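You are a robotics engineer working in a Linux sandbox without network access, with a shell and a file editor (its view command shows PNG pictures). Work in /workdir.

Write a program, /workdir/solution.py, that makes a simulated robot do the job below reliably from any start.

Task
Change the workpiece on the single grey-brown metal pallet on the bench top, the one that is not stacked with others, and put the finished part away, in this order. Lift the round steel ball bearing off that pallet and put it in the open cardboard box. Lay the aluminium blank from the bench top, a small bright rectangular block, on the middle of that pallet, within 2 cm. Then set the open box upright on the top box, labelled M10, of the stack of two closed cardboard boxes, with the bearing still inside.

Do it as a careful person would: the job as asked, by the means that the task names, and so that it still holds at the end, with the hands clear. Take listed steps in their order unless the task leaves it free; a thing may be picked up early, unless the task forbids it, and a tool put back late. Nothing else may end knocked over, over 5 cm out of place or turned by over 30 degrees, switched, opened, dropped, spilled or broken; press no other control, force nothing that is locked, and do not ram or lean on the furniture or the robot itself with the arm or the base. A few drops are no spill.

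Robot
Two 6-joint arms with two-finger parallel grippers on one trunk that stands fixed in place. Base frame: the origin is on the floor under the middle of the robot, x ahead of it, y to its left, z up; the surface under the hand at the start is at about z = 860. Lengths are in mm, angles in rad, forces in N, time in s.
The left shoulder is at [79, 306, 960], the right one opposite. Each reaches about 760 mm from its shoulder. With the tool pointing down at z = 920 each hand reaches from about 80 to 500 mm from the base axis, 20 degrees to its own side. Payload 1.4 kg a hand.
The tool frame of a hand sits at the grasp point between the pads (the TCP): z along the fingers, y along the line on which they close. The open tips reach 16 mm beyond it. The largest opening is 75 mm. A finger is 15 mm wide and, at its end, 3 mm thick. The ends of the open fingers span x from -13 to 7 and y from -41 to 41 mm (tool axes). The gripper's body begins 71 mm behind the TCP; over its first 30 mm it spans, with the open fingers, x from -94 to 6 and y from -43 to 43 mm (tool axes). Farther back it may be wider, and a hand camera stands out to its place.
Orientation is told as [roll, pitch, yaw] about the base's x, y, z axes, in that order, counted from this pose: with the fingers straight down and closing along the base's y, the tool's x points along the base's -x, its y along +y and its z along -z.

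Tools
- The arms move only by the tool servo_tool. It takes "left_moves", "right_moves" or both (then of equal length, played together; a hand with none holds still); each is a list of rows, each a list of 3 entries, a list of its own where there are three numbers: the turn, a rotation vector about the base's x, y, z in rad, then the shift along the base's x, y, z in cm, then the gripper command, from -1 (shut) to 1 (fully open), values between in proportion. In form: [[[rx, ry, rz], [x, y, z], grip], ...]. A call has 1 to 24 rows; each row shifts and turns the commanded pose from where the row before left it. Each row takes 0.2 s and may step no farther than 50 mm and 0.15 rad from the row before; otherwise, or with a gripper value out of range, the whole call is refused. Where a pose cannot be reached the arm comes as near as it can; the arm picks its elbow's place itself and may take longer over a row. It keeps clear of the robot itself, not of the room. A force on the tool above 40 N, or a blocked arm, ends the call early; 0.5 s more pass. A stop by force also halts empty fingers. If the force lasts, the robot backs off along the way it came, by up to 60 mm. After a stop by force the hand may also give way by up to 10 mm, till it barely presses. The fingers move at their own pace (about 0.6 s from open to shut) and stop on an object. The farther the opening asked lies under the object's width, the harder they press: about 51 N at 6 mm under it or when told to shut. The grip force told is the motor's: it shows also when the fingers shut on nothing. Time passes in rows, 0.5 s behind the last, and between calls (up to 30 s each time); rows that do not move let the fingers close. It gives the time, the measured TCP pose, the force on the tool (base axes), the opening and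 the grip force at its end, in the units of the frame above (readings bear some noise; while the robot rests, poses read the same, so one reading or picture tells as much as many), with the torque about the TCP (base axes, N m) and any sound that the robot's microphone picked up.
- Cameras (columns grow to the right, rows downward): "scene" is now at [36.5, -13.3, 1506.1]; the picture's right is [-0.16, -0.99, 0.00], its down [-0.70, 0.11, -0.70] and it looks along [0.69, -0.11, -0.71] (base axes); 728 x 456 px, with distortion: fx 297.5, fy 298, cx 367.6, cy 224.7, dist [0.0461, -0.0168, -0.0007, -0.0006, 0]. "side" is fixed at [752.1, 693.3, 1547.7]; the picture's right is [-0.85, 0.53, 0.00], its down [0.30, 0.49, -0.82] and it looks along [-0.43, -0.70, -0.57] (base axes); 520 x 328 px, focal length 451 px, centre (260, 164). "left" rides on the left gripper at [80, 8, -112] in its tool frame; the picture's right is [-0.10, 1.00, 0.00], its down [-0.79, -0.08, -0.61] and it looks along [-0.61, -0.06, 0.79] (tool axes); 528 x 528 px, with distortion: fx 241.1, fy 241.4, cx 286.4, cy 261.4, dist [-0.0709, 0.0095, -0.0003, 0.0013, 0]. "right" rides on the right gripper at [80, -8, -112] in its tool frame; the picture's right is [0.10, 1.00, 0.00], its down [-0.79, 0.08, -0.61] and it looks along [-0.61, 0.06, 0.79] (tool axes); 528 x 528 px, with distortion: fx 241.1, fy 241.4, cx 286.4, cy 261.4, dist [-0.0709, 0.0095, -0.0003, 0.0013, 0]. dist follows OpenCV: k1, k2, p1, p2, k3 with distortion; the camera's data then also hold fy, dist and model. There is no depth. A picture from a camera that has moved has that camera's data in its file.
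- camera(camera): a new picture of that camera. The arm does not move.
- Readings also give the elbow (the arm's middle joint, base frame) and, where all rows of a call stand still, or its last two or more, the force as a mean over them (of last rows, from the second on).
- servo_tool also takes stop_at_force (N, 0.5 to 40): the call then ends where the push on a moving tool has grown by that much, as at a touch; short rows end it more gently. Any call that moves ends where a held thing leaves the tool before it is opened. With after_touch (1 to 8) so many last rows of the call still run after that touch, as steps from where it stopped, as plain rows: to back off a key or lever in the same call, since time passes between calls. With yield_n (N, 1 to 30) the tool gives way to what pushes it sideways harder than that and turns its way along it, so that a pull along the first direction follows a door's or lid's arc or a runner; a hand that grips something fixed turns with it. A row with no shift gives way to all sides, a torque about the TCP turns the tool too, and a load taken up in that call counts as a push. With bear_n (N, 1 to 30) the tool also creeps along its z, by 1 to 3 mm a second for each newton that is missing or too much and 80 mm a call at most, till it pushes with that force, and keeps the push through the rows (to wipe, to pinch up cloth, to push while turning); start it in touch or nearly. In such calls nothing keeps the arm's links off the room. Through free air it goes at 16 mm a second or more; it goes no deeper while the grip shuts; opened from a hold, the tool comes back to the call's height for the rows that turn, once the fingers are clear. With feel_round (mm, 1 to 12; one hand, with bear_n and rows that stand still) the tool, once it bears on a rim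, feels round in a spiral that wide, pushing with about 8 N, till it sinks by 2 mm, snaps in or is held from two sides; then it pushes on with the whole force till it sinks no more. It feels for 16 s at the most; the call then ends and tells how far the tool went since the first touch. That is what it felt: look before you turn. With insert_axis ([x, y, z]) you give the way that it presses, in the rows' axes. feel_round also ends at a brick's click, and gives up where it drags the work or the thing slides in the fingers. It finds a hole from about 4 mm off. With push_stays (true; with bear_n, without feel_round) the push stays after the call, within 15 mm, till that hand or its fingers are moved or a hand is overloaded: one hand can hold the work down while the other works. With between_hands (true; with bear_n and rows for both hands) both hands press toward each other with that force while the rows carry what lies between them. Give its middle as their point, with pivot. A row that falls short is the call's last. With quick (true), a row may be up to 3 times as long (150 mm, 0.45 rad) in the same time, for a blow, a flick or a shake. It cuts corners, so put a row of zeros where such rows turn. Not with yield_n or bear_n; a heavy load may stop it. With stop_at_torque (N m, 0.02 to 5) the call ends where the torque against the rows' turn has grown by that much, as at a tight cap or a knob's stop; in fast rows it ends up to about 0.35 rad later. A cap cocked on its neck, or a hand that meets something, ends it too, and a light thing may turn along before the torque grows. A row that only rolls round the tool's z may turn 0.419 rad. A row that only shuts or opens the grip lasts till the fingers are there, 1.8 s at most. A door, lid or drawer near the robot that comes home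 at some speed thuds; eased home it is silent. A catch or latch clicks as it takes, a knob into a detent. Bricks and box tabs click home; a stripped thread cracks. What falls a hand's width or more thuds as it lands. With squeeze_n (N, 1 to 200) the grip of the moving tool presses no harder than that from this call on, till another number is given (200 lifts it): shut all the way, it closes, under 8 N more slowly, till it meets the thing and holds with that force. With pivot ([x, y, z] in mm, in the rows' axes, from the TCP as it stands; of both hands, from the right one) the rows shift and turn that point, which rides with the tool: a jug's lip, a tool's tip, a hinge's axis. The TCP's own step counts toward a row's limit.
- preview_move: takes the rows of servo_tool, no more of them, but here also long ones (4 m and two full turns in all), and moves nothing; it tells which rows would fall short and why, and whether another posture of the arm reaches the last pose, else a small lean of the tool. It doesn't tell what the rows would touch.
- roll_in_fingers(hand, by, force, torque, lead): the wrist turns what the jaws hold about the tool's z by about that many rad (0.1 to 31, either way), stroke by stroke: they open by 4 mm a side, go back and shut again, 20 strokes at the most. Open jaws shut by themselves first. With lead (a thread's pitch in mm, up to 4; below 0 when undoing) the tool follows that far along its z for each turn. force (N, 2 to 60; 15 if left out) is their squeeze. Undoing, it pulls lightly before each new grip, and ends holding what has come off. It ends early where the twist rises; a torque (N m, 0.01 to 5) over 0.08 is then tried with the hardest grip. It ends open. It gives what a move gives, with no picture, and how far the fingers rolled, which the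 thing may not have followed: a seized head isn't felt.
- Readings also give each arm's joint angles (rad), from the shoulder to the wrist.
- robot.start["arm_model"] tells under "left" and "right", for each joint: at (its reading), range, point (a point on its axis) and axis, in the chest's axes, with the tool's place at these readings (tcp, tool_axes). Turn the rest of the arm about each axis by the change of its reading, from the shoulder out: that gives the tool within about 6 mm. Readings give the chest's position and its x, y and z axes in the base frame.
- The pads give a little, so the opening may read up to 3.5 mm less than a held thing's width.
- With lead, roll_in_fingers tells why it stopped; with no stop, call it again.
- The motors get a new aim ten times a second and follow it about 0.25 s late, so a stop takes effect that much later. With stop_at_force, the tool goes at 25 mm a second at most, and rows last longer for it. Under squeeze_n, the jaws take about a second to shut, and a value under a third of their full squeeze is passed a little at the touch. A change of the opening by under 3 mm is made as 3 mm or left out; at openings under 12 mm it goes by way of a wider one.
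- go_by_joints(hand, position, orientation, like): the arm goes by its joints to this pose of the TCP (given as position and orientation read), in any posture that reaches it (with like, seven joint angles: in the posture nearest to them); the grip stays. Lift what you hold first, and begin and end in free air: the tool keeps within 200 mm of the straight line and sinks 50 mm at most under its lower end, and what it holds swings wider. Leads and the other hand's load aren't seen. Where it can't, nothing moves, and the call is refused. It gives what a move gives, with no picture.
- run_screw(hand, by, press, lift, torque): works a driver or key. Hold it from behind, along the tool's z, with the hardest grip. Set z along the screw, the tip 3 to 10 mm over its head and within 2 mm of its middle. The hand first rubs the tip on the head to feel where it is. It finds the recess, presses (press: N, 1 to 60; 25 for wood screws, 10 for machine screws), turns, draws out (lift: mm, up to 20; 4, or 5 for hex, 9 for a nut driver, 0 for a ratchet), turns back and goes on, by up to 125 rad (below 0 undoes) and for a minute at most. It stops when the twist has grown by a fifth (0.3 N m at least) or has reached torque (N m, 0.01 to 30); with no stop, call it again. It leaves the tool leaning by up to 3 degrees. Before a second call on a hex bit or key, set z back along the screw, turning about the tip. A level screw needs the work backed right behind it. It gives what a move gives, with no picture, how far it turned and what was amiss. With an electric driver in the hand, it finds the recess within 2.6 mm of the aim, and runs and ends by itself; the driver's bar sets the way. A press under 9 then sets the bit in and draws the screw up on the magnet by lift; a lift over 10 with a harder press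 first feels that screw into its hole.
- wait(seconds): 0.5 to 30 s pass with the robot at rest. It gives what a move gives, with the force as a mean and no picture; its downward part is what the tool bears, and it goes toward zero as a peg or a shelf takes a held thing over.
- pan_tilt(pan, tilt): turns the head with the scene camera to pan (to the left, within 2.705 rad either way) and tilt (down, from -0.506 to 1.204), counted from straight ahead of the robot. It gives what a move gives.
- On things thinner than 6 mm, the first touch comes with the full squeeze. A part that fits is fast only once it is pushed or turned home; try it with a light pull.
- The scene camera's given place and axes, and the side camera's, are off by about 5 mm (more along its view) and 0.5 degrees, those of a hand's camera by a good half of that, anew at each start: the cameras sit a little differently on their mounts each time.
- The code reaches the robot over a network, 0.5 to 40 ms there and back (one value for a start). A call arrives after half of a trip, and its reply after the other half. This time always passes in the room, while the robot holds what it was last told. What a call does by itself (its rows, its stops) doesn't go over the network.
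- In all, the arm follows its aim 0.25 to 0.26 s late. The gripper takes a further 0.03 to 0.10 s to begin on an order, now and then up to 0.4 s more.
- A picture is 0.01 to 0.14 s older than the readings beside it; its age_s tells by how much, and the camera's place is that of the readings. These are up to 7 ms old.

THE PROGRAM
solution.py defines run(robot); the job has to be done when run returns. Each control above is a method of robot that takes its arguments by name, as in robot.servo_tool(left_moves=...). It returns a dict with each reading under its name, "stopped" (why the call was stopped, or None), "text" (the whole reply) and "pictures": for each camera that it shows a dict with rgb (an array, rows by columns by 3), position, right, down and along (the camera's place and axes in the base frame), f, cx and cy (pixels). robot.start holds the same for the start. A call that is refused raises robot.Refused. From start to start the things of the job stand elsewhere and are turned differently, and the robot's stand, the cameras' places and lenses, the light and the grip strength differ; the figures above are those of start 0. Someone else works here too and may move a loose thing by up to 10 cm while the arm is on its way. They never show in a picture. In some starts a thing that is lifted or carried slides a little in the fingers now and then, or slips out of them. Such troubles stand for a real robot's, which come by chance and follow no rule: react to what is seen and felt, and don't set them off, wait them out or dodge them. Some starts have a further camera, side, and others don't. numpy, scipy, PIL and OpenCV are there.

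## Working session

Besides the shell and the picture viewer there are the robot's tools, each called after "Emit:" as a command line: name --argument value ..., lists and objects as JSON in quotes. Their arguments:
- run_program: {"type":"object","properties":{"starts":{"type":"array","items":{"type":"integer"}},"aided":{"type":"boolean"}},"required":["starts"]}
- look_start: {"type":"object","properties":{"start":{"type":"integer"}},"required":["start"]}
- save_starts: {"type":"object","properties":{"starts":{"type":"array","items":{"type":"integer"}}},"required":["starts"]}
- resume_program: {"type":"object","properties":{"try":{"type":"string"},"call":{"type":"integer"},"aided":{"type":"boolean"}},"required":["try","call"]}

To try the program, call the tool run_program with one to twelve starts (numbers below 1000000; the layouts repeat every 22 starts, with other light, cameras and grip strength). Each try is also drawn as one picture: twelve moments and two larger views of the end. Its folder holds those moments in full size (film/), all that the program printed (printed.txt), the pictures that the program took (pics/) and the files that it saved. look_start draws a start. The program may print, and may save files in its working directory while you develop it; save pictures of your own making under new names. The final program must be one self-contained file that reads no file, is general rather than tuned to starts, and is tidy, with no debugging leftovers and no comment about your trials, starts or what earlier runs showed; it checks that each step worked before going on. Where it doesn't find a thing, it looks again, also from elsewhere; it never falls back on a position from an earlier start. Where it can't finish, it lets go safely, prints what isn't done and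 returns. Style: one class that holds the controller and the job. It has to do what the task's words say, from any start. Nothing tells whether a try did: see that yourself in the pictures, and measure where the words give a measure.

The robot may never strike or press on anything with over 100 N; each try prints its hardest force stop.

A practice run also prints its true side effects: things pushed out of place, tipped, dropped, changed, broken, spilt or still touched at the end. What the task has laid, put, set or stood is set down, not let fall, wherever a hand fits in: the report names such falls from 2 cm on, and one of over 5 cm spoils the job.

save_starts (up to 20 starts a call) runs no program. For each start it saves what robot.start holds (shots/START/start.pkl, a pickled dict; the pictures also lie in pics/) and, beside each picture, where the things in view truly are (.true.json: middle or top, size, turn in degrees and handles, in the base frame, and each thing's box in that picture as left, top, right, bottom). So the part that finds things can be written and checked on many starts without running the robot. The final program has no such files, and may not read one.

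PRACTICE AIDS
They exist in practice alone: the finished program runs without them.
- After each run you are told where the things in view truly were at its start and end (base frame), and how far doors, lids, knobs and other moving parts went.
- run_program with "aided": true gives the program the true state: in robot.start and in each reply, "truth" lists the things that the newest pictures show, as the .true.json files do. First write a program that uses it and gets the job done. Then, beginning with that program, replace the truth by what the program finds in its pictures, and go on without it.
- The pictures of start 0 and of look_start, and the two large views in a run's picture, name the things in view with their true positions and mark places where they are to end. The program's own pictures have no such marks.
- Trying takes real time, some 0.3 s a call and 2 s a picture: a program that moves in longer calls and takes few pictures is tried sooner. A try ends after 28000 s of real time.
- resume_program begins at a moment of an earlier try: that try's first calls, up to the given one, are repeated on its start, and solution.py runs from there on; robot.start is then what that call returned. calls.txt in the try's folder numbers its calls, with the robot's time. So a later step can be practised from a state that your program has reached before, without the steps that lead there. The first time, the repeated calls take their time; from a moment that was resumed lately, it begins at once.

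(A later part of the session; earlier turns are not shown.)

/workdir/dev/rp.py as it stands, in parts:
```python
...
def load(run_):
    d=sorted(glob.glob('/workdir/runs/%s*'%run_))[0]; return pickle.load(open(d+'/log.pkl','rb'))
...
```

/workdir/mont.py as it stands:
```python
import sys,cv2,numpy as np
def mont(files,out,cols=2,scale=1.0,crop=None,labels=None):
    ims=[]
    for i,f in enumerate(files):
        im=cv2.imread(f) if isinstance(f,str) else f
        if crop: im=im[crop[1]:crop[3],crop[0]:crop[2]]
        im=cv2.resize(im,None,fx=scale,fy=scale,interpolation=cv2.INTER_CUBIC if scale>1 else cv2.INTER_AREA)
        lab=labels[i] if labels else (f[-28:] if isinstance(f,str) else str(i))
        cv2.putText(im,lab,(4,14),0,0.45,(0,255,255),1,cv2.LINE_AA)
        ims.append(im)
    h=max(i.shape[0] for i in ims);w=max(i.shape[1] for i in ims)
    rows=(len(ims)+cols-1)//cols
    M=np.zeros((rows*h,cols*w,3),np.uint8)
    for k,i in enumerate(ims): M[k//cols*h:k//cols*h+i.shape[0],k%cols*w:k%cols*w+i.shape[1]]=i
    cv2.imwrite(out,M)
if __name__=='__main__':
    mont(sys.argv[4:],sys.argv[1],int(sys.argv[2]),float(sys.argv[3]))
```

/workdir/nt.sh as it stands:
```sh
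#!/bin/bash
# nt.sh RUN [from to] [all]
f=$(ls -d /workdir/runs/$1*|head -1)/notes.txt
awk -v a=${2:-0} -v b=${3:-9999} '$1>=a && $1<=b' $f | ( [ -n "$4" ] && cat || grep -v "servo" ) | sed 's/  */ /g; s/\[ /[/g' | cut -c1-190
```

```bash
cd /workdir; ./nt.sh 009_start8 | cut -c1-170 | grep -v "^.* look right .*| [a-z]*\[.*0\.[0-9]s$" | head -120
```

```text
 2 5.5 WORK
 4 6.6 look scene ('top box', 'box', 'pallet', 'blank', 'bearing') | 16 fits ; top 0.89/487 box 0.76/785 pal 0.84/305 bla 0.81/143 bea 0.97/95 | 6.1s
 4 6.6 GAUGE left
 6 18.9 look left () | fin 0.94/415 top 0.94/689 box 0.82/868 pal 0.87/269 bla 0.94/184 bea 0.44/80 low 0.48/456 ; fin 0.94/415 top 0.94/689 box 0.82/868 pal 0.87/268 bla
 7 26.7 GAUGE right
 9 31.7 look right () | fin 0.90/434 top 0.78/335 box 0.76/516 pal 0.84/464 bla 0.78/202 bea 0.93/137 low 0.50/148 ; fin 0.90/434 top 0.79/335 box 0.76/516 pal 0.85/464 b
 10 39.4 MOVE_BOX bench
 13 55.5 look left ('box',) | fin 0.87/405 top 0.97/95 box 0.84/1336 pal 0.91/143 | box[-5 -2 0] 0.7s
 16 57.7 look left ('box',) | fin 0.88/405 top 0.95/88 box 0.88/1344 pal 0.92/125 | box[-5 -2 0] 0.1s
 19 60.2 look left ('box',) | fin 0.89/224 box 0.99/667 pal 0.77/46 | box[-4 -1 0] 0.4s
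 21 61.3 look left ('box',) | fin 0.93/211 box 0.99/675 pal 0.95/20 | box[-4 -1 0] 0.3s
 21 61.3 GRASP left box 4.0
 26 65.3 look left () | fin 0.83/73 box 1.00/594 | box[-4 -1 1] 0.4s
 27 65.3 look scene () | top 0.95/283 box 0.76/265 pal 0.85/306 bla 0.84/143 bea 0.97/95 low 0.80/21 | box[-4 -2 1] 0.3s
 29 70.5 look left () | fin 0.87/73 box 0.99/593 pal 0.85/150 bla 0.90/501 bea 0.31/84 ; fin 0.25/268 box 0.53/1270 pal 0.84/146 bla 0.90/501 ; fin 0.85/76 pal 0.85/150 b
 30 70.5 look scene () | top 0.93/237 box 0.81/449 pal 0.85/306 bla 0.80/143 bea 0.97/95 low 0.75/11 | box[-4 0 0] tilt 2/1 0.3s
 30 70.5 SET_DOWN left 860.0
 39 79.1 RELEASE left
 42 81.9 look left ('box',) | fin 0.89/405 box 0.88/1255 pal 0.84/180 bla 0.89/414 bea 0.48/94 ; fin 0.89/405 box 0.88/1255 pal 0.84/180 bla 0.88/414 | box[-3 -3 0] 0.7s
 43 87.6 WORK
 45 88.6 look scene ('top box', 'box', 'pallet', 'blank', 'bearing') | top 0.88/488 box 0.79/884 pal 0.88/306 bla 0.81/143 bea 0.97/95 low 0.47/228 ; top 0.88/488 box 0.7
 45 88.6 PICK bearing
 55 99.3 GRASP right bearing 52
 57 102.9 SETBACK the right hand was stopped: stopped in row 6 (right hand): the held thing left the tool; the commanded pose is now the measured one
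 57 102.9 RELEASE right
 60 110.5 WORK
 62 111.5 look scene ('top box', 'box', 'pallet', 'blank', 'bearing') | top 0.88/488 box 0.79/885 pal 0.89/306 bla 0.81/143 bea 0.97/97 low 0.41/224 ; top 0.88/488 box 0.
 62 111.5 PICK bearing
 74 124.7 GRASP right bearing 52
 76 128.2 SETBACK the right hand was stopped: stopped in row 6 (right hand): the held thing left the tool; the commanded pose is now the measured one
 76 128.2 RELEASE right
 79 135.8 WORK
 81 136.8 look scene ('top box', 'box', 'pallet', 'blank', 'bearing') | top 0.88/488 box 0.79/885 pal 0.88/306 bla 0.80/143 bea 0.97/100 low 0.44/224 ; top 0.88/488 box 0
 81 136.8 PICK bearing
 84 143.5 look right ('bearing',) | fin 0.87/437 box 0.85/709 pal 0.90/807 bla 0.51/63 bea 0.94/271 ; fin 0.87/437 box 0.85/709 pal 0.90/807 bea 0.94/271 | bea[-5 -4 1] 1
 92 149.4 GRASP right bearing 52
 94 152.8 SETBACK the right hand was stopped: stopped in row 5 (right hand): the held thing left the tool; the commanded pose is now the measured one
 94 152.8 RELEASE right
 97 160.4 WORK
 99 161.4 look scene ('top box', 'box', 'pallet', 'blank', 'bearing') | top 0.88/488 box 0.80/886 pal 0.88/306 bla 0.81/143 bea 0.97/102 low 0.45/224 ; top 0.88/488 box 0
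 99 161.4 PICK bearing
108 172.6 look right ('bearing',) | fin 0.90/437 box 0.90/451 pal 0.90/751 bla 0.47/47 bea 0.96/295 ; fin 0.90/437 box 0.91/451 pal 0.92/761 bea 0.95/296 | bea[-4 -3 1] 0
111 174.7 GRASP right bearing 52
115 178.9 LAY box
118 185.4 look right ('box',) | fin 0.88/398 top 0.81/372 box 0.80/2460 bea 0.95/292 low 0.40/182 ; fin 0.87/398 top 0.81/372 box 0.80/2460 bea 0.95/292 | bea[-2 0 1] til
118 185.4 SET_DOWN right 865.2798167587466
127 194.5 RELEASE right
131 198.7 look right ('bearing',) | fin 0.85/434 top 0.84/333 box 0.83/2678 bea 0.91/304 low 0.36/186 ; fin 0.85/434 top 0.84/341 box 0.83/2677 bea 0.91/304 | bea[-5 -3 2
132 204.8 WORK
134 205.8 look scene ('top box', 'box', 'pallet', 'blank', 'bearing') | top 0.88/487 box 0.80/886 pal 0.88/306 bla 0.80/143 bea 0.97/90 low 0.46/228 ; top 0.88/487 box 0.
134 205.8 PICK blank
138 213.1 look right ('blank',) | fin 0.93/438 top 0.85/80 box 0.78/935 pal 0.93/354 bla 0.85/369 low 0.35/149 ; fin 0.93/438 top 0.86/82 box 0.78/936 pal 0.93/354 bla 0.
143 217.9 look right ('blank',) | fin 0.92/438 top 0.76/31 box 0.93/721 pal 0.95/272 bla 0.91/414 low 0.16/88 ; fin 0.92/438 top 0.76/31 box 0.93/721 pal 0.95/273 bla 0.8
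146 220.0 look right ('blank',) | fin 0.86/437 top 0.88/112 box 0.98/131 pal 0.95/206 bla 0.95/423 low 0.23/71 ; fin 0.86/437 top 0.89/112 box 0.98/131 pal 0.95/206 bla 0
146 220.0 GRASP right blank 60
150 224.6 look right () | fin 0.91/371 top 0.94/93 box 0.78/885 pal 0.97/350 bla 0.99/333 low 0.22/147 ; fin 0.91/371 top 0.94/93 box 0.78/885 pal 0.97/350 bla 0.99/333 |
150 224.6 LAY pallet
153 231.6 SET_DOWN right 892.2274906977159
165 241.1 RELEASE right
169 248.3 WORK
171 249.3 look scene ('top box', 'box', 'pallet', 'blank', 'bearing') | top 0.88/488 box 0.79/886 pal 0.89/306 bla 0.83/137 bea 0.97/90 low 0.49/228 ; top 0.88/488 box 0.
171 249.3 MOVE_BOX top box
174 255.8 look left ('box',) | fin 0.89/406 box 0.84/1720 pal 0.88/212 bla 0.84/53 bea 0.91/249 | box[-5 -2 1] 0.6s
176 257.2 look left ('box',) | fin 0.88/406 box 0.86/1724 pal 0.91/211 bla 0.90/61 bea 0.93/259 | box[-5 -2 2] 0.1s
181 261.1 look left ('box',) | fin 0.84/237 box 0.89/999 pal 0.96/96 ; fin 0.82/242 box 0.93/995 pal 0.97/96 | box[-5 -2 2] 0.2s
181 261.1 GRASP left box 4.0
186 264.9 look left () | fin 0.66/257 box 0.89/1273 pal 0.98/175 | box[-5 -1 3] tilt 1/2 0.5s
187 264.9 look scene ('top box',) | top 0.84/162 box 0.76/269 pal 0.88/306 bla 0.82/137 | box[-6 -1 3] tilt 1/2 top[-2 2 0] 0.1s
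190 268.6 look left () | fin 0.67/291 box 0.82/1581 pal 0.91/122 | box[-9 6 4] tilt 2/3 0.5s
191 268.6 look scene ('top box',) | top 0.87/241 box 0.49/503 pal 0.88/306 bla 0.84/137 low 0.37/163 ; top 0.86/241 pal 0.88/306 bla 0.84/137 | box[-9 6 4] tilt 2/3 top[-
194 274.0 look left () | fin 0.64/297 box 0.81/1531 low 0.97/41 | box[-9 0 -1] tilt 1/2 0.5s
195 274.0 look scene ('top box',) | top 0.82/311 box 0.76/451 pal 0.87/306 bla 0.83/137 low 0.54/195 ; top 0.82/311 box 0.76/450 pal 0.87/306 bla 0.83/137 | box[-4 -1 3] 
195 274.0 SET_DOWN left 1000.140371531812
202 280.1 RELEASE left
205 283.7 look left ('box',) | fin 0.86/408 top 0.78/83 box 0.85/1846 pal 0.97/93 low 0.48/97 bea 0.11/243 ; fin 0.86/408 top 0.80/128 box 0.86/1846 pal 0.97/93 low 0.48/
206 283.7 look left ('bearing',) | 7 fits ; fin 0.87/408 top 0.82/108 box 0.84/1780 pal 0.96/94 bea 0.92/252 | bea[-3 -5 0] 2.7s
207 292.6 WORK
209 293.6 look scene ('top box', 'box', 'pallet', 'blank', 'bearing') | top 0.81/277 box 0.71/1014 pal 0.88/306 bla 0.81/137 low 0.45/191 bea 0.96/107 ; top 0.81/277 box 
```

View /workdir/runs/009_start8/film.png

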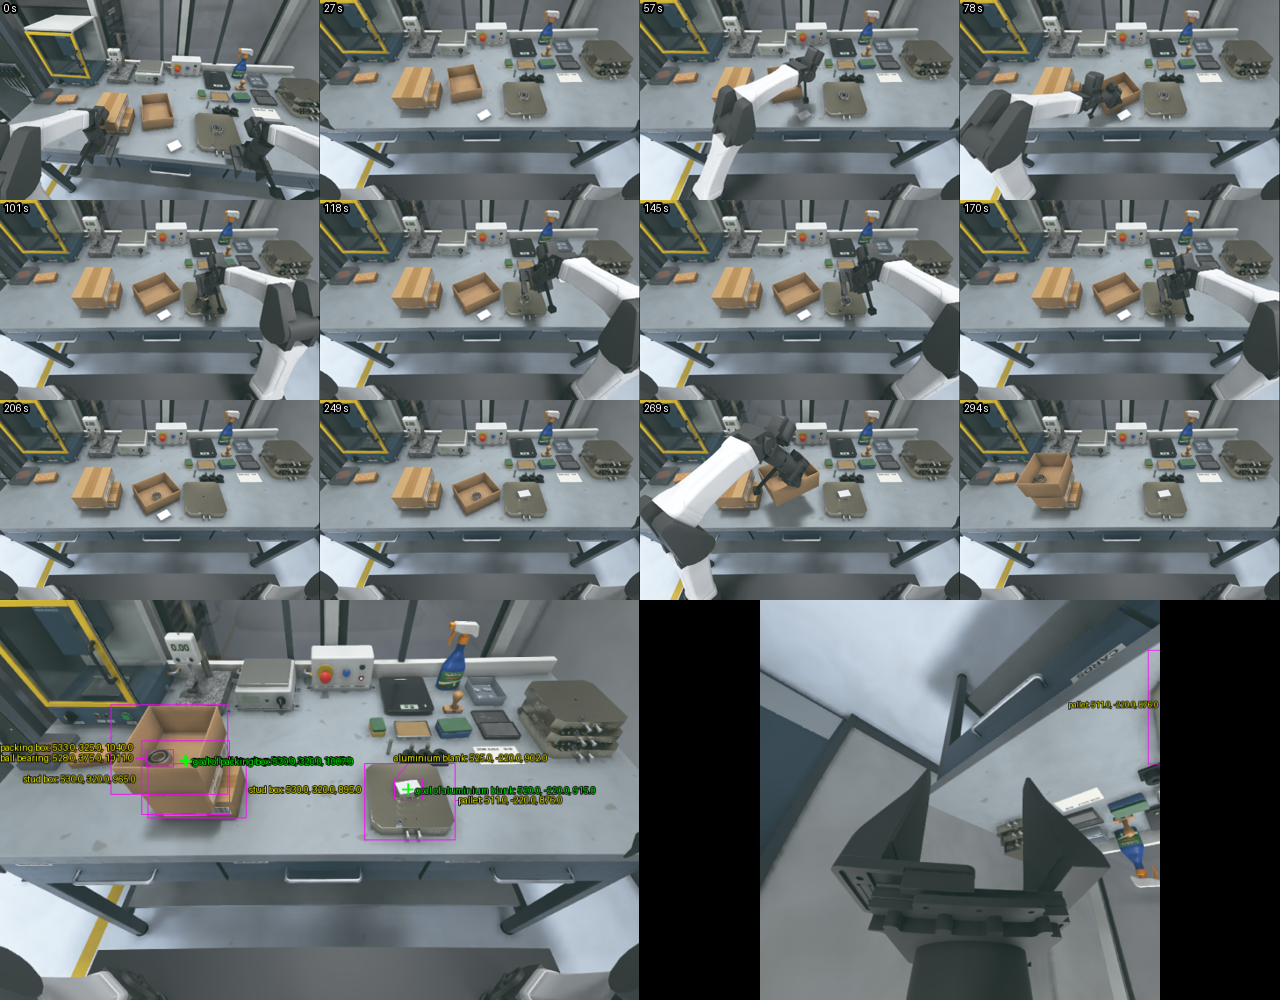

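```bash
cd /workdir; ./nt.sh 009_start8 52 58 all; echo; ./nt.sh 009_start8 72 77 all; echo;  ./nt.sh 009_start8 90 95 all; echo; ./nt.sh 009_start8 109 115 all; python - <<'E'
import pickle
D=pickle.load(open('/workdir/runs/009_start8/log.pkl','rb'))
for i in (55,56,74,75,92,93,111,112):
    n,k,r=D['log'][i]; print(i+1,n,r['right_gripper_width'],r['right_grip_force'],r['text'][:400].replace('\n',' | '))
E
```

```text
 52 98.0 servo r 1 ask [-0.2 0. -5.8] got [-0.4 0.2 -6. ] at [501.9 -225.9 944.9] tilt 32 F [-2.3 -0.8 1.5] w 75.0 
 53 98.0 look right ('bearing',) | fin 0.85/437 box 0.85/553 pal 0.95/646 bea 0.94/296 | bea[-3 -3 0] 0.1s
 54 99.3 servo r 3 ask [7.5 0. -34.7] got [8.8 1.2 -34.2] at [511.1 -223.3 910.5] tilt 32 F [0.1 -0.7 1.2] w 75.0 
 55 99.3 look right ('bearing',) | fin 0.90/437 box 0.95/286 pal 0.95/587 bea 0.95/312 | bea[-3 -3 0] 0.1s
 55 99.3 GRASP right bearing 52
 56 100.8 servo r 1 ask [0. 0. 0.] got [-0. -0.5 -0.1] at [511.2 -223.3 910.2] tilt 32 F [-2.2 -0.3 1.6] w 51.0 
 57 102.9 servo r 6 ask [-15.7 -3.7 69.7] got [-17.5 -3. 54.6] at [493.7 -226.3 964.9] tilt 30 F [0.1 -0.8 -0.7] w 0.0 stopped in row 6 (right hand): the held thing left the tool; the comman
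 57 102.9 SETBACK the right hand was stopped: stopped in row 6 (right hand): the held thing left the tool; the commanded pose is now the measured one
 57 102.9 RELEASE right
 58 104.0 servo r 1 ask [0. 0. 0.] got [-0. -0. 0.1] at [493.7 -226.3 965. ] tilt 30 F [-0.8 -0.2 -0.8] w 64.5 

 72 124.0 servo r 1 ask [-2.2 0.2 -0.8] got [-0.4 -0.1 0.1] at [493.9 -225.9 911. ] tilt 33 F [4.5 2. 3.1] w 75.0 
 73 124.7 servo r 1 ask [-1.8 0.3 -1. ] got [-0.4 0.8 -0.3] at [493.5 -225.2 910.8] tilt 32 F [-3.3 0. 0.7] w 75.0 
 74 124.7 look right ('bearing',) | fin 0.88/437 box 0.95/282 pal 0.95/918 bea 0.96/311 | bea[-2 -3 0] 0.1s
 74 124.7 GRASP right bearing 52
 75 126.3 servo r 1 ask [0. 0. 0.] got [-0.2 -1.2 0.1] at [493.2 -225.6 910.6] tilt 32 F [-2.8 0.4 0.7] w 51.0 
 76 128.2 servo r 6 ask [-15.1 -2.5 69.4] got [-20.3 -1.8 42.7] at [472.9 -227.5 953.3] tilt 29 F [0.7 -0.1 0.4] w 0.0 stopped in row 6 (right hand): the held thing left the tool; the comman
 76 128.2 SETBACK the right hand was stopped: stopped in row 6 (right hand): the held thing left the tool; the commanded pose is now the measured one
 76 128.2 RELEASE right
 77 129.3 servo r 1 ask [0. 0. 0.] got [-0.1 0.2 0.1] at [472.8 -227.3 953.4] tilt 29 F [0.2 -0.2 -0.1] w 64.0 

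 90 148.6 servo r 3 ask [6.9 -0.2 -34.1] got [8.6 1.9 -33.5] at [475.7 -224.9 910.7] tilt 32 F [0.8 0.3 3.1] w 75.0 
 91 149.4 servo r 1 ask [-1.3 -2. -0.7] got [0.2 -0.9 -0.3] at [475.9 -225.8 910.4] tilt 32 F [1.3 2.3 2.3] w 75.0 
 92 149.4 look right ('bearing',) | fin 0.91/436 box 0.93/229 pal 0.94/979 bea 0.96/312 | bea[-3 -3 0] 0.1s
 92 149.4 GRASP right bearing 52
 93 150.9 servo r 1 ask [0. 0. 0.] got [1.2 -0.8 0.1] at [477. -225.1 910.5] tilt 32 F [-0.5 1.2 0.7] w 51.0 
 94 152.8 servo r 6 ask [-16.4 -4.1 69.4] got [-21.3 -5.5 42.9] at [455.8 -230.6 953.4] tilt 30 F [-0.8 0.3 0. ] w 0.0 stopped in row 5 (right hand): the held thing left the tool; the comman
 94 152.8 SETBACK the right hand was stopped: stopped in row 5 (right hand): the held thing left the tool; the commanded pose is now the measured one
 94 152.8 RELEASE right
 95 153.9 servo r 1 ask [0. 0. 0.] got [-0. -0.1 -0. ] at [455.8 -230.7 953.4] tilt 30 F [-0.2 0.9 0.1] w 63.8 

109 174.0 servo r 3 ask [7.3 -0.3 -31.8] got [8.1 -1.3 -23.1] at [458.7 -230.7 919. ] tilt 33 F [0.3 0.7 1.6] w 74.8 
110 174.7 servo r 1 ask [-0.4 1.1 -8.9] got [0.1 1. -8.6] at [458.8 -229.7 910.4] tilt 32 F [0.3 -0.1 2. ] w 74.8 
111 174.7 look right ('bearing',) | fin 0.91/437 box 0.96/236 pal 0.95/809 bea 0.94/308 | bea[-3 -3 0] 0.2s
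111 174.7 GRASP right bearing 52
112 176.3 servo r 1 ask [0. 0. 0.] got [1.2 -1.7 -0.2] at [460. -232. 910.6] tilt 33 F [0.1 0.4 2.3] w 51.0 
113 178.0 servo r 6 ask [-15.3 0.1 69.5] got [-20.6 -1.2 51.7] at [439.3 -233.2 962.3] tilt 29 F [-0.2 -0.2 -4. ] w 51.0 
114 178.9 servo r 2 ask [4.4 1.1 18.2] got [1.4 1.2 17. ] at [440.7 -232. 979.3] tilt 31 F [-3.5 -1.2 -4.6] w 51.0 
115 178.9 look right () | fin 0.87/390 top 0.85/43 box 0.83/797 pal 0.92/634 bla 0.63/152 bea 0.95/292 | bea[-2 -2 -1] 0.6s
115 178.9 LAY box
56 servo_tool 51.0 52.0 clock: 100.8 | left_position: [213.1, 496.6, 1081.6] | left_orientation: [-0.002, -0.366, 0.862] | left_ft_force: [-1.2, -2.1, -1.9] | left_mean force: [-0.76, -2.17, -2.57] | left_wrist_torque: [0.0, -0.05, 0.01] | left_gripper_width: 44.0 | left_grip_force: 0.1 | left_joint angles: [-0.915, -0.178, 0.0, 1.574, 1.379, 1.55, -0.049] | left_elbow: [44.1, 279.1, 1220.0] | right_position: [517.0, -219.2, 911.4] | right_or
57 servo_tool 0.0 30.8 clock: 102.9 | left_position: [213.5, 496.3, 1081.7] | left_orientation: [-0.002, -0.369, 0.861] | left_ft_force: [0.5, -0.1, 0.6] | left_wrist_torque: [0.0, 0.04, 0.0] | left_gripper_width: 44.0 | left_grip_force: 0.1 | left_joint angles: [-0.913, -0.178, 0.0, 1.573, 1.379, 1.55, -0.049] | left_elbow: [44.1, 279.1, 1220.0] | right_position: [499.9, -222.2, 965.8] | right_orientation: [0.002, -0.543, 0.192] | right_ft_
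75 servo_tool 51.0 51.5 clock: 126.3 | left_position: [213.4, 496.4, 1081.7] | left_orientation: [-0.002, -0.368, 0.861] | left_ft_force: [0.3, -0.4, -0.2] | left_mean force: [0.15, -0.28, -0.24] | left_wrist_torque: [-0.01, -0.01, 0.02] | left_gripper_width: 44.0 | left_grip_force: 0.1 | left_joint angles: [-0.913, -0.178, 0.0, 1.573, 1.379, 1.55, -0.049] | left_elbow: [44.1, 279.1, 1220.0] | right_position: [498.9, -221.3, 911.3] | right_or
76 servo_tool 0.0 31.0 clock: 128.2 | left_position: [213.5, 496.3, 1081.7] | left_orientation: [-0.002, -0.366, 0.86] | left_ft_force: [-0.4, -0.1, 0.0] | left_wrist_torque: [-0.01, 0.0, -0.01] | left_gripper_width: 44.0 | left_grip_force: 0.1 | left_joint angles: [-0.913, -0.178, 0.0, 1.573, 1.379, 1.55, -0.049] | left_elbow: [44.1, 279.1, 1220.0] | right_position: [479.2, -223.1, 953.6] | right_orientation: [0.003, -0.518, 0.193] | right_
93 servo_tool 51.0 52.0 clock: 150.9 | left_position: [213.5, 496.4, 1081.7] | left_orientation: [-0.002, -0.368, 0.86] | left_ft_force: [-0.8, 0.7, 0.2] | left_mean force: [-0.39, -0.03, -0.36] | left_wrist_torque: [-0.01, 0.01, -0.01] | left_gripper_width: 44.0 | left_grip_force: 0.0 | left_joint angles: [-0.913, -0.178, 0.0, 1.573, 1.379, 1.55, -0.049] | left_elbow: [44.1, 279.1, 1220.0] | right_position: [483.3, -222.0, 911.2] | right_ori
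94 servo_tool 0.0 28.2 clock: 152.8 | left_position: [213.6, 496.3, 1081.7] | left_orientation: [-0.002, -0.368, 0.86] | left_ft_force: [-0.6, -0.3, -0.3] | left_wrist_torque: [0.0, 0.01, 0.01] | left_gripper_width: 44.0 | left_grip_force: 0.0 | left_joint angles: [-0.913, -0.178, 0.0, 1.573, 1.379, 1.55, -0.049] | left_elbow: [44.1, 279.1, 1220.0] | right_position: [462.7, -227.4, 953.8] | right_orientation: [0.005, -0.538, 0.19] | right_ft
112 servo_tool 51.0 51.5 clock: 176.3 | left_position: [213.8, 496.4, 1081.7] | left_orientation: [-0.002, -0.368, 0.86] | left_ft_force: [0.8, -0.1, -0.2] | left_mean force: [-0.18, -0.21, -0.21] | left_wrist_torque: [0.0, -0.01, -0.01] | left_gripper_width: 44.0 | left_grip_force: 0.1 | left_joint angles: [-0.913, -0.178, 0.0, 1.573, 1.379, 1.55, -0.049] | left_elbow: [44.1, 279.1, 1220.0] | right_position: [466.8, -228.2, 911.1] | right_ori
113 servo_tool 51.0 52.4 clock: 178.0 | left_position: [213.8, 496.4, 1081.7] | left_orientation: [-0.002, -0.368, 0.86] | left_ft_force: [-1.1, -0.2, 0.0] | left_wrist_torque: [0.0, -0.04, 0.01] | left_gripper_width: 44.0 | left_grip_force: 0.1 | left_joint angles: [-0.913, -0.178, 0.0, 1.573, 1.379, 1.55, -0.049] | left_elbow: [44.1, 279.1, 1220.0] | right_position: [447.1, -229.2, 962.4] | right_orientation: [0.003, -0.52, 0.197] | right_ft
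```

```bash
cd /workdir; grep -n "MOVE_BOX top\|LAY pallet\|SETBACK" runs/009_start{14,16,21,13}/notes.txt | cut -c1-120; n=$(grep "MOVE_BOX top" runs/009_start14/notes.txt | awk '{print $1}'); ./nt.sh 009_start14 $((n+10)) 999 all | cut -c1-200
```

```text
runs/009_start14/notes.txt:161:143 211.7 LAY pallet
runs/009_start14/notes.txt:179:158 231.8 MOVE_BOX top box
runs/009_start16/notes.txt:128:114 159.8 LAY pallet
runs/009_start16/notes.txt:163:146 201.4 MOVE_BOX top box
runs/009_start16/notes.txt:206:186 242.6 SETBACK the bearing isn't seen to rest on the box
runs/009_start21/notes.txt:65: 56 111.5 SETBACK the left hand doesn't see the box
runs/009_start21/notes.txt:146:128 203.2 LAY pallet
runs/009_start21/notes.txt:166:145 225.1 MOVE_BOX top box
runs/009_start13/notes.txt:121:107 161.0 LAY pallet
runs/009_start13/notes.txt:147:130 187.3 MOVE_BOX top box
runs/009_start13/notes.txt:188:168 227.6 SETBACK the bearing isn't seen to rest on the box
168 243.9 servo l 1 ask [0.2 -0.1 -11.6] got [0.2 -0.1 -13.4] at [436.7 -6.7 912.8] tilt 48 F [-2.3 1.9 1.1] w 44.2 
169 244.6 servo l 1 ask [-0.3 0.2 2. ] got [-3.3 1.9 -1.8] at [433.4 -4.8 911. ] tilt 48 F [-4.9 2.3 0.7] w 44.2 
170 245.3 servo l 1 ask [2.8 -1.6 4.2] got [4.1 -1.7 5. ] at [437.5 -6.5 916. ] tilt 48 F [0.7 0.3 -0.5] w 44.2 
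171 245.3 look left ('box',) | fin 0.76/96 box 0.99/332 | box[-3 -4 1] 0.4s
171 245.3 GRASP left box 4.0
172 246.6 servo l 1 ask [0. 0. 0.] got [1. -1. 0.6] at [438.6 -7.5 916.6] tilt 48 F [-2.5 1.9 -0.2] w 3.4 
173 247.6 servo l 2 ask [-0.4 0.2 20. ] got [-5.1 2.3 7.8] at [433.6 -5.2 924.3] tilt 47 F [2.4 -0.3 -2.2] w 3.4 
174 248.5 servo l 2 ask [4.5 -2. 12.9] got [0.7 0.7 3.2] at [434.3 -4.5 927.5] tilt 47 F [1.2 -0.5 -3.1] w 3.4 
175 249.4 servo l 2 ask [3.8 -2.7 9.8] got [6.3 -2.8 8.1] at [440.5 -7.3 935.6] tilt 48 F [7.5 -3.4 -1.2] w 3.4 
176 249.4 look left () | fin 0.14/35 box 0.78/799 | box[-4 -5 21] tilt 10/0 0.3s
177 249.4 look scene ('top box',) | top 0.94/130 box 0.34/499 pal 0.88/277 bla 0.76/122 low 1.00/38 ; top 0.94/130 pal 0.87/277 bla 0.77/122 low 1.00/38 | box[-4 -5 21] tilt 10/0 top[0 -2 0]
178 252.2 servo l 7 ask [-2.4 1.4 131.4] got [1.7 -1.4 141.7] at [442.2 -8.7 1077.4] tilt 49 F [-8. 4.2 -6.4] w 3.4 
179 252.9 servo l 1 ask [-1.3 1.2 -10.8] got [-0.8 0.2 -6. ] at [441.4 -8.5 1071.3] tilt 49 F [-2.9 2.5 -2.8] w 3.4 
180 252.9 look left () | fin 0.15/35 box 0.77/839 | box[-1 -8 20] tilt 11/0 0.3s
181 252.9 look scene ('top box',) | top 0.83/219 box 0.30/539 pal 0.89/277 bla 0.77/122 low 0.96/180 ; top 0.83/219 pal 0.89/277 bla 0.77/122 low 0.96/180 | box[-1 -8 20] tilt 11/0 top[0 -2 
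182 258.6 servo l 23 ask [141.8 202.9 -2.7] got [142.3 189.1 7. ] at [583.7 180.6 1078.3] tilt 40 F [-11.9 2.5 -9.1] w 3.4 
183 259.5 servo l 2 ask [-3.8 11.5 -11.1] got [-0.2 10.2 -5.6] at [583.6 190.8 1072.8] tilt 39 F [8.4 -3.1 6.2] w 3.4 
184 260.2 servo l 1 ask [-4.1 1.2 -5.1] got [-0.4 0.7 -0.7] at [583.1 191.5 1072.1] tilt 39 F [6. -3. 6.8] w 3.4 
185 261.1 servo l 1 ask [-3.7 0.5 -4.4] got [-1.7 1. -1.4] at [581.4 192.5 1070.7] tilt 39 F [-9.8 1. -6.3] w 3.4 
186 261.1 look left () | fin 0.38/49 box 0.84/813 | box[10 3 19] tilt 1/8 0.4s
187 261.1 look scene ('top box',) | top 0.77/257 box 0.54/335 pal 0.90/277 bla 0.76/122 low 0.90/252 ; top 0.76/267 pal 0.90/277 bla 0.75/122 low 0.90/252 | box[10 3 19] tilt 1/8 top[1 -1 0]
187 261.1 SET_DOWN left 1000.1858934357865
188 262.6 servo l 2 ask [-1.9 -0.1 -14.4] got [-1.1 0.1 -2.7] at [580.4 192.6 1067.9] tilt 39 F [4.7 -2.9 7.7] w 3.4 
189 263.3 servo l 1 ask [-0.8 -0.2 -11.8] got [0.5 0.3 -2.1] at [580.8 192.9 1065.9] tilt 40 F [6. -3.8 10.4] w 3.4 
190 264.0 servo l 1 ask [-1.3 -0.5 -9.8] got [0.3 0. -1.8] at [581.2 192.9 1064. ] tilt 39 F [-8.5 0.8 3.7] w 3.4 
191 264.8 servo l 1 ask [-1.7 -0.5 -7.9] got [-0.1 0.2 -1. ] at [581.1 193.1 1063. ] tilt 39 F [-5.1 -0.2 5.7] w 3.4 
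192 265.7 servo l 2 ask [-1.4 -0.7 -18.8] got [2.9 -0.5 -6.5] at [584. 192.6 1056.5] tilt 40 F [0. -1.7 13.4] w 3.4 
193 266.4 servo l 1 ask [0. 0. -3.] got [2.7 -0. -1.1] at [586.7 192.6 1055.4] tilt 41 F [-4. -1.6 11.4] w 3.4 
194 267.1 servo l 1 ask [0. 0. -3.] got [-0.2 0.2 -0.6] at [586.5 192.8 1054.7] tilt 41 F [-7. -0.2 9.2] w 3.4 
195 267.8 servo l 1 ask [0. 0. -3.] got [-0.6 -0.1 -0.9] at [585.9 192.7 1053.9] tilt 41 F [-11.3 0.4 6.3] w 3.4 
196 268.6 servo l 1 ask [0. 0. -3.] got [0.5 0.1 -0. ] at [586.4 192.8 1053.8] tilt 41 F [-3.2 -1.4 13. ] w 3.4 
196 268.6 RELEASE left
197 269.7 servo l 1 ask [0. 0. 0.] got [-5.8 -2. -23.5] at [580.6 190.8 1030.3] tilt 37 F [-2.9 -1.3 8.2] w 44.2 
198 271.8 servo l 8 ask [-48. 0.6 62.5] got [-62.2 11.8 10.4] at [518.4 202.6 1040.7] tilt 29 F [6.4 -0.7 1.9] w 44.2 
199 273.3 servo l 5 ask [13.2 -11.1 56.1] got [12.3 -11.3 49.6] at [530.7 191.3 1090.3] tilt 37 F [-4.6 1.8 -6. ] w 44.2 
200 273.3 look left ('box',) | fin 0.86/402 top 0.26/322 box 0.69/1754 pal 0.88/73 low 0.70/182 bea 0.96/83 ; fin 0.86/402 box 0.68/1749 pal 0.88/79 low 0.93/181 bea 0.96/87 | box[1 -2 0] 1.
201 273.3 look left ('bearing',) | fin 0.86/401 top 0.95/73 box 0.69/1758 pal 0.86/79 low 0.95/181 bea 0.97/87 | bea[0 -3 0] 0.2s
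203 282.3 servo l 29 ask [-319.3 320.2 -16.7] got [-318.2 302.2 0.8] at [211.1 491.6 1088.3] tilt 22 F [2.1 2.7 4.4] w 44.2 
203 282.3 WORK
205 283.3 look scene ('top box', 'box', 'pallet', 'blank', 'bearing') | top 0.78/167 box 0.77/914 pal 0.91/278 bla 0.75/122 low 0.91/257 bea 0.98/93 | 0.2s
```

```bash
cd /workdir; n=$(grep "LAY pallet" runs/009_start16/notes.txt | awk '{print $1}'); awk -v a=$((n-6)) -v b=$((n+22)) '$1>=a && $1<=b' runs/009_start16/notes.txt | sed 's/  */ /g; s/\[ /[/g; s/| fin.*|/|/' | cut -c1-170
```

```text
108 154.2 servo r 4 ask [7.8 -2.4 -36.3] got [7.4 1. -24.9] at [428.9 -48.2 890.1] tilt 41 F [0.5 3.4 1.1] w 74.9 
109 155.1 servo r 2 ask [0.2 -3.4 -12. ] got [-0.9 -3.6 -13.1] at [428. -51.8 876.9] tilt 40 F [-3.4 -2.9 0.5] w 74.9 
110 155.1 look right ('blank',) | bla[-5 -5 0] 0.2s
110 155.1 GRASP right blank 60
111 156.9 servo r 1 ask [0. 0. 0.] got [0.1 0.1 -0. ] at [427.9 -50.7 878.3] tilt 40 F [-1.6 -1.7 1. ] w 59.5 
112 158.6 servo r 6 ask [-14. 4.5 70.1] got [-15.2 1.4 51.7] at [412.6 -49.3 929.9] tilt 38 F [2.3 -0.2 -3.5] w 59.5 
113 159.8 servo r 2 ask [1.8 3.1 19.5] got [2.5 4.1 22. ] at [415.1 -45.2 952. ] tilt 40 F [0.1 -1.4 -2.1] w 59.5 
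114 159.8 look right () | bla[-9 -3 1] 0.7s
114 159.8 LAY pallet
115 165.5 servo r 22 ask [147.2 -239.6 -0.5] got [139. -228. 2.] at [554.2 -273.6 952.5] tilt 40 F [0.5 1.3 -1.1] w 59.5 
116 166.2 servo r 1 ask [3.7 -2.4 -8.1] got [2.1 -2.3 -10.5] at [556.4 -275.9 942. ] tilt 39 F [-6.5 0.4 -3.3] w 59.5 
117 166.2 look right ('pallet',) | bla[-3 -6 -6] tilt 16/2 pal[-6 -7 0] 0.6s
118 167.6 servo r 1 ask [3.8 -2.7 0.8] got [5.1 -2. 2.3] at [560.1 -275.8 946.2] tilt 40 F [-0.8 -0.6 -0.2] w 59.5 
119 168.3 servo r 1 ask [-1.1 -0.7 -1.8] got [0.4 -2. 0. ] at [560.5 -277.8 946.2] tilt 40 F [-0.9 0.5 0.4] w 59.5 
120 169.0 servo r 1 ask [-1.5 1.3 -1.8] got [0.1 0.5 -1. ] at [560.6 -277.3 945.2] tilt 40 F [1.9 1.2 0.2] w 59.5 
121 169.0 look right ('pallet',) | bla[-3 -6 -6] tilt 15/1 pal[-5 -7 0] 0.6s
122 174.6 servo r 22 ask [-14.4 -0.6 7. ] got [-14. 1. -10.] at [546.3 -276.1 935.1] tilt 54 F [6.5 -1. -0.4] w 59.5 
123 175.5 servo r 2 ask [1.9 -1.5 13.8] got [1.3 -1. 12. ] at [547.5 -277.2 947.1] tilt 55 F [3.5 0.5 -2.2] w 59.5 
124 175.5 look right ('pallet',) | bla[9 -6 -7] tilt 1/16 pal[-7 -6 0] 0.7s
125 177.0 servo r 1 ask [-1.2 0.6 3.5] got [-0.3 -0.1 4.3] at [548.2 -277.6 949.2] tilt 56 F [2.7 0.5 -2.1] w 59.5 
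126 177.0 look right ('pallet',) | bla[10 -7 -6] tilt 1/16 pal[-6 -6 0] 0.5s
127 182.4 servo r 22 ask [-10.9 2.4 0.5] got [-10.3 1.2 1.9] at [537.9 -276.4 951.2] tilt 56 F [3.9 0.9 -2.6] w 59.5 
128 182.4 look right ('pallet',) | bla[10 -6 -6] tilt 0/16 pal[-6 -5 0] 0.7s
128 182.4 SET_DOWN right 892.0264817098177
129 184.1 servo r 2 ask [0.6 2.9 -18.4] got [1.5 1. -6.1] at [539.6 -276.1 945. ] tilt 57 F [0.6 0. 1.7] w 59.5 
130 185.0 servo r 2 ask [-0.6 1.9 -12.6] got [-1.5 1.6 -14.7] at [538.1 -274.4 930.3] tilt 56 F [-0.2 -0.9 0.9] w 59.5 
131 185.8 servo r 1 ask [0.4 0.2 2.5] got [-0.1 0.5 0.1] at [538. -274. 930.4] tilt 56 F [-1.2 -0.7 -1.9] w 59.5 
132 186.6 servo r 1 ask [0.5 -0.3 2.4] got [-1. 0.2 -0.7] at [537. -273.8 929.7] tilt 55 F [-1.8 -0.3 -1.2] w 59.5 
133 187.4 servo r 1 ask [1.5 -0.5 -8.9] got [3. -0.3 -2.9] at [540. -274.1 926.8] tilt 56 F [3.8 -0.3 0.7] w 59.5 
134 188.1 servo r 1 ask [0. 0. -3.] got [0.3 0.3 -2.9] at [540.3 -273.8 923.9] tilt 56 F [-0.1 -0.9 0.8] w 59.5 
135 188.8 servo r 1 ask [0. 0. -3.] got [-0.3 -0.5 -3.8] at [540. -274.3 920.1] tilt 56 F [1.9 0.5 0.5] w 59.5 
136 189.6 servo r 1 ask [0. 0. -3.] got [0.7 0.1 -1.9] at [540.7 -274.2 918.2] tilt 56 F [-0.2 -0.6 0.8] w 59.5 
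```

```bash
cd /workdir/dev; python rp.py 3 0.9 009_start14:171,176,177 009_start16:114,117,124
```

```text
(no output)
```

View /workdir/v/a.png

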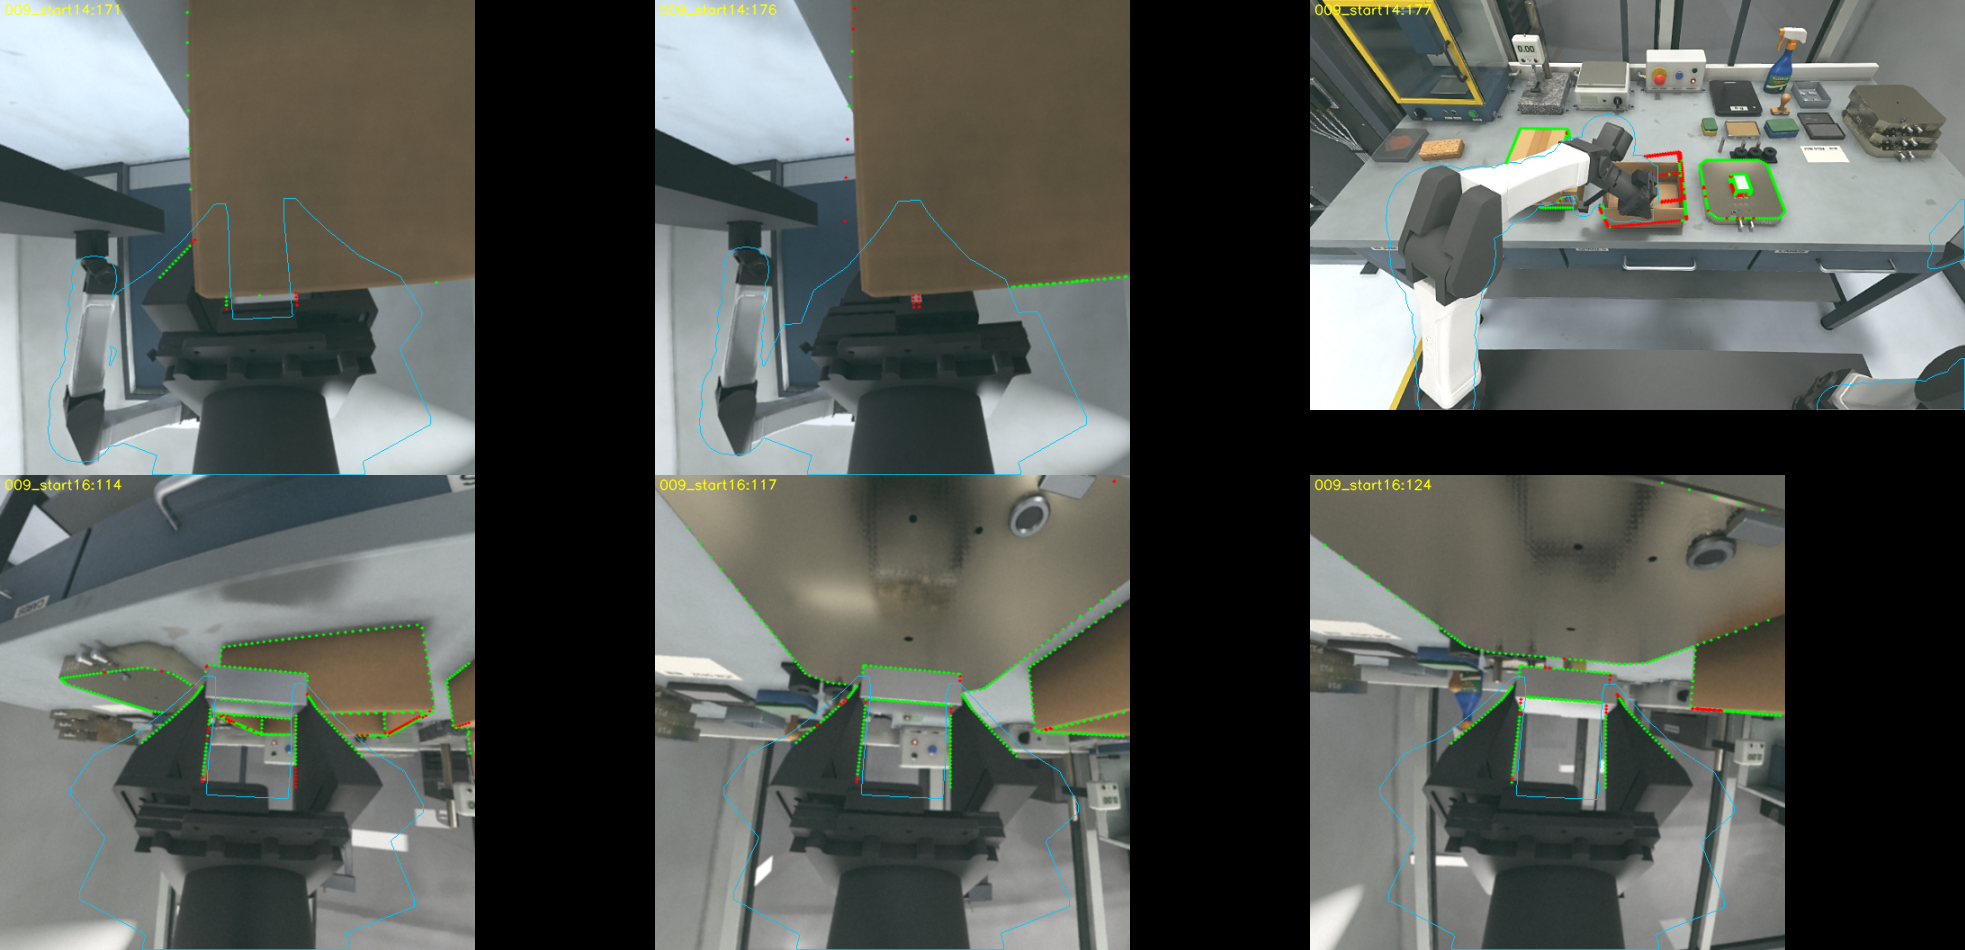

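```bash
cd /workdir; ./nt.sh 009_start21 10 75 all | cut -c1-230 | grep -v "look right" | tail -42; cd dev; python rp.py 3 0.9 009_start21:$(grep "look left" ../runs/009_start21/notes.txt | awk '$1>40 && $1<=56{printf "%s,",$1}' | sed 's/,$//')
```

```text
 35 83.8 servo r 1 ask [0.8 -1.4 4.4] got [1.1 -0.5 4.2] at [495.9 -438.1 938.4] tilt 17 F [0.7 -1.1 -2.9] w 39.4 
 36 83.8 SET_DOWN right 860.0
 37 85.6 servo r 4 ask [0.5 0.6 -41.2] got [0.4 -0.6 -34.5] at [496.1 -439. 903.8] tilt 18 F [6.8 -2.1 0.3] w 39.4 
 38 86.3 servo r 1 ask [0.4 1.1 -6.6] got [1.1 0.4 -2.5] at [497.2 -438.6 901.3] tilt 18 F [3.4 -2.1 -0.4] w 39.4 
 39 87.1 servo r 1 ask [-0.7 0.7 -4.1] got [-0.2 -0. -1.1] at [497. -438.6 900.2] tilt 18 F [-5.8 2.4 -1. ] w 39.4 
 40 87.8 servo r 1 ask [-0.5 0.7 -3. ] got [-1. 0.9 -4.3] at [496.1 -437.7 895.8] tilt 17 F [-2.4 1.6 -1.6] w 39.4 
 41 88.5 servo r 1 ask [0.4 -0.1 -10.8] got [1.7 -1.1 -6.6] at [497.8 -438.8 889.3] tilt 18 F [-5. 0.8 0.3] w 39.4 
 42 89.3 servo r 1 ask [0. 0. -3.] got [-0.3 1.3 -4.4] at [497.5 -437.5 884.9] tilt 18 F [5.5 -1.6 0.3] w 39.4 
 43 90.0 servo r 1 ask [0. 0. -3.] got [0. -0.6 -2.5] at [497.5 -438.2 882.4] tilt 18 F [-0.7 0.1 0.5] w 39.4 
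 44 90.8 servo r 1 ask [0. 0. -3.] got [-0.2 0.1 -1.6] at [497.3 -438.1 880.8] tilt 18 F [0.3 -0.7 2.1] w 39.4 
 45 91.5 servo r 1 ask [0. 0. -3.] got [0. -0. -0.1] at [497.3 -438.1 880.7] tilt 18 F [2.6 -1.4 4.3] w 39.4 
 45 91.5 RELEASE right
 46 93.0 servo r 1 ask [0. 0. 0.] got [-0.2 -0.5 0.3] at [497.1 -438.6 881. ] tilt 18 F [-0.5 0.2 -1.3] w 74.5 
 47 94.5 servo r 5 ask [-0.9 -0. 57.3] got [0.5 1.1 41.1] at [497.6 -437.4 922.1] tilt 17 F [-0.3 -0.2 -1.9] w 74.5 
 48 95.4 servo r 2 ask [-1.8 -1. 16.1] got [-2.2 -0.3 17.7] at [495.5 -437.7 939.8] tilt 17 F [1.3 -0.3 -1.5] w 74.5 
 50 101.0 servo r 22 ask [-281.2 -49.5 138.3] got [-281.1 -54.5 145.1] at [214.1 -492.6 1086.7] tilt 21 F [1.7 -1. 0.4] w 74.5 
 50 101.0 WORK
 52 102.0 look scene ('top box', 'box', 'pallet', 'blank', 'bearing') | top 0.85/422 box 0.80/719 pal 0.87/270 bla 0.83/114 bea 0.94/84 low 0.90/232 | 0.2s
 52 102.0 MOVE_BOX bench
 53 105.8 servo l 1 ask [0. 0. 0.] got [-0.4 0.4 0. ] at [211.7 486.2 1082.9] tilt 20 F [0.7 -0.6 0.5] w 44.1 
 54 110.8 servo l 22 ask [303.8 -511.8 -104.1] got [304.2 -497. -107.4] at [515.8 -10.8 975.5] tilt 44 F [1.5 -0.7 2.3] w 44.1 
 55 111.5 servo l 1 ask [0.4 -6.6 0. ] got [1.6 -8. 1.1] at [517.4 -18.8 976.6] tilt 44 F [-5.8 6.5 -3.4] w 44.1 
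 56 111.5 look left ('box',) MISS ['box'] | fin 0.84/391 box 0.49/1666 pal 0.97/260 ; fin 0.85/391 pal 0.98/260 | box[98 -7 -1] 1.6s
 56 111.5 SETBACK the left hand doesn't see the box
 57 118.1 servo l 22 ask [-306.6 516.5 100.9] got [-308.1 503.7 101.4] at [210.3 486.4 1076.4] tilt 20 F [1.2 -1.4 -0.9] w 44.1 
 57 118.1 WORK
 59 119.1 look scene ('top box', 'box', 'pallet', 'blank', 'bearing') | top 0.85/421 pal 0.89/270 bla 0.83/114 bea 0.92/84 low 0.91/232 ; box 0.80/794 ; box 0.80/794 ; top 0.85/421 box 0.80/
 59 119.1 GAUGE left
 60 125.7 servo l 22 ask [121.2 -291.9 55.3] got [118.1 -283.2 54.9] at [328.3 203.3 1131.4] tilt 35 F [-0.9 1.9 -0.3] w 44.1 
 61 125.7 look left () | fin 0.88/395 top 0.96/740 box 0.81/1253 pal 0.79/277 bla 0.68/80 bea 0.35/83 low 0.93/484 ; fin 0.88/395 top 0.96/740 box 0.81/1253 pal 0.79/277 bla 0.67/80 low 0.94
 62 133.5 servo l 22 ask [-120.4 290. -54.7] got [-114.8 279.3 -50.2] at [212.7 483.5 1083.4] tilt 20 F [-0.1 0. 0.6] w 44.1 
 62 133.5 PICK bearing
 63 134.8 servo r 1 ask [0. 0. 0.] got [0. 0. 0.] at [213. -492.1 1086.3] tilt 21 F [2.2 -0.2 1.6] w 74.5 
 64 139.7 servo r 22 ask [235.9 215.7 -107. ] got [236. 221.4 -101.8] at [449. -270.7 984.5] tilt 28 F [-5.1 -1.4 -1.7] w 74.5 
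 65 140.4 servo r 1 ask [4.7 -0.8 -4. ] got [3.1 -0.3 -6.5] at [452.1 -271. 978. ] tilt 27 F [-4.6 0.3 -2.1] w 74.5 
 67 141.6 servo r 1 ask [1.1 -1.1 3.5] got [2.7 -0.4 2.3] at [455.2 -270.9 979.2] tilt 28 F [-7.2 0. -4.2] w 74.5 
 68 142.3 servo r 1 ask [-1.6 -0.8 1.2] got [-0.1 -0.3 0.6] at [455.1 -271.2 979.8] tilt 28 F [-2.6 0. -3. ] w 74.5 
 70 143.5 servo r 3 ask [5.8 -1.5 -34.4] got [6.6 -0.9 -27.7] at [461.3 -271.3 952.2] tilt 29 F [-0.1 0.5 2.1] w 74.5 
 71 144.2 servo r 1 ask [-0.5 -0.6 -6.7] got [-0.8 -1. -7.3] at [460.5 -272.3 944.9] tilt 28 F [0.1 1.4 0.3] w 74.5 
 73 145.4 servo r 3 ask [8.1 0.6 -34.7] got [11.1 0.1 -33.3] at [471.6 -272.4 911.8] tilt 28 F [0.9 1.2 2.6] w 74.5 
 74 146.2 servo r 1 ask [-2.7 0.5 -1.4] got [0. 0.3 -0.3] at [471.6 -272.1 911.5] tilt 28 F [4.3 1.6 6.5] w 74.5 
 75 146.9 servo r 1 ask [-2.7 0.2 -1.1] got [-0.5 0.6 -0. ] at [471.1 -271.5 911.5] tilt 29 F [-2.7 -0.1 2.8] w 74.5 
```

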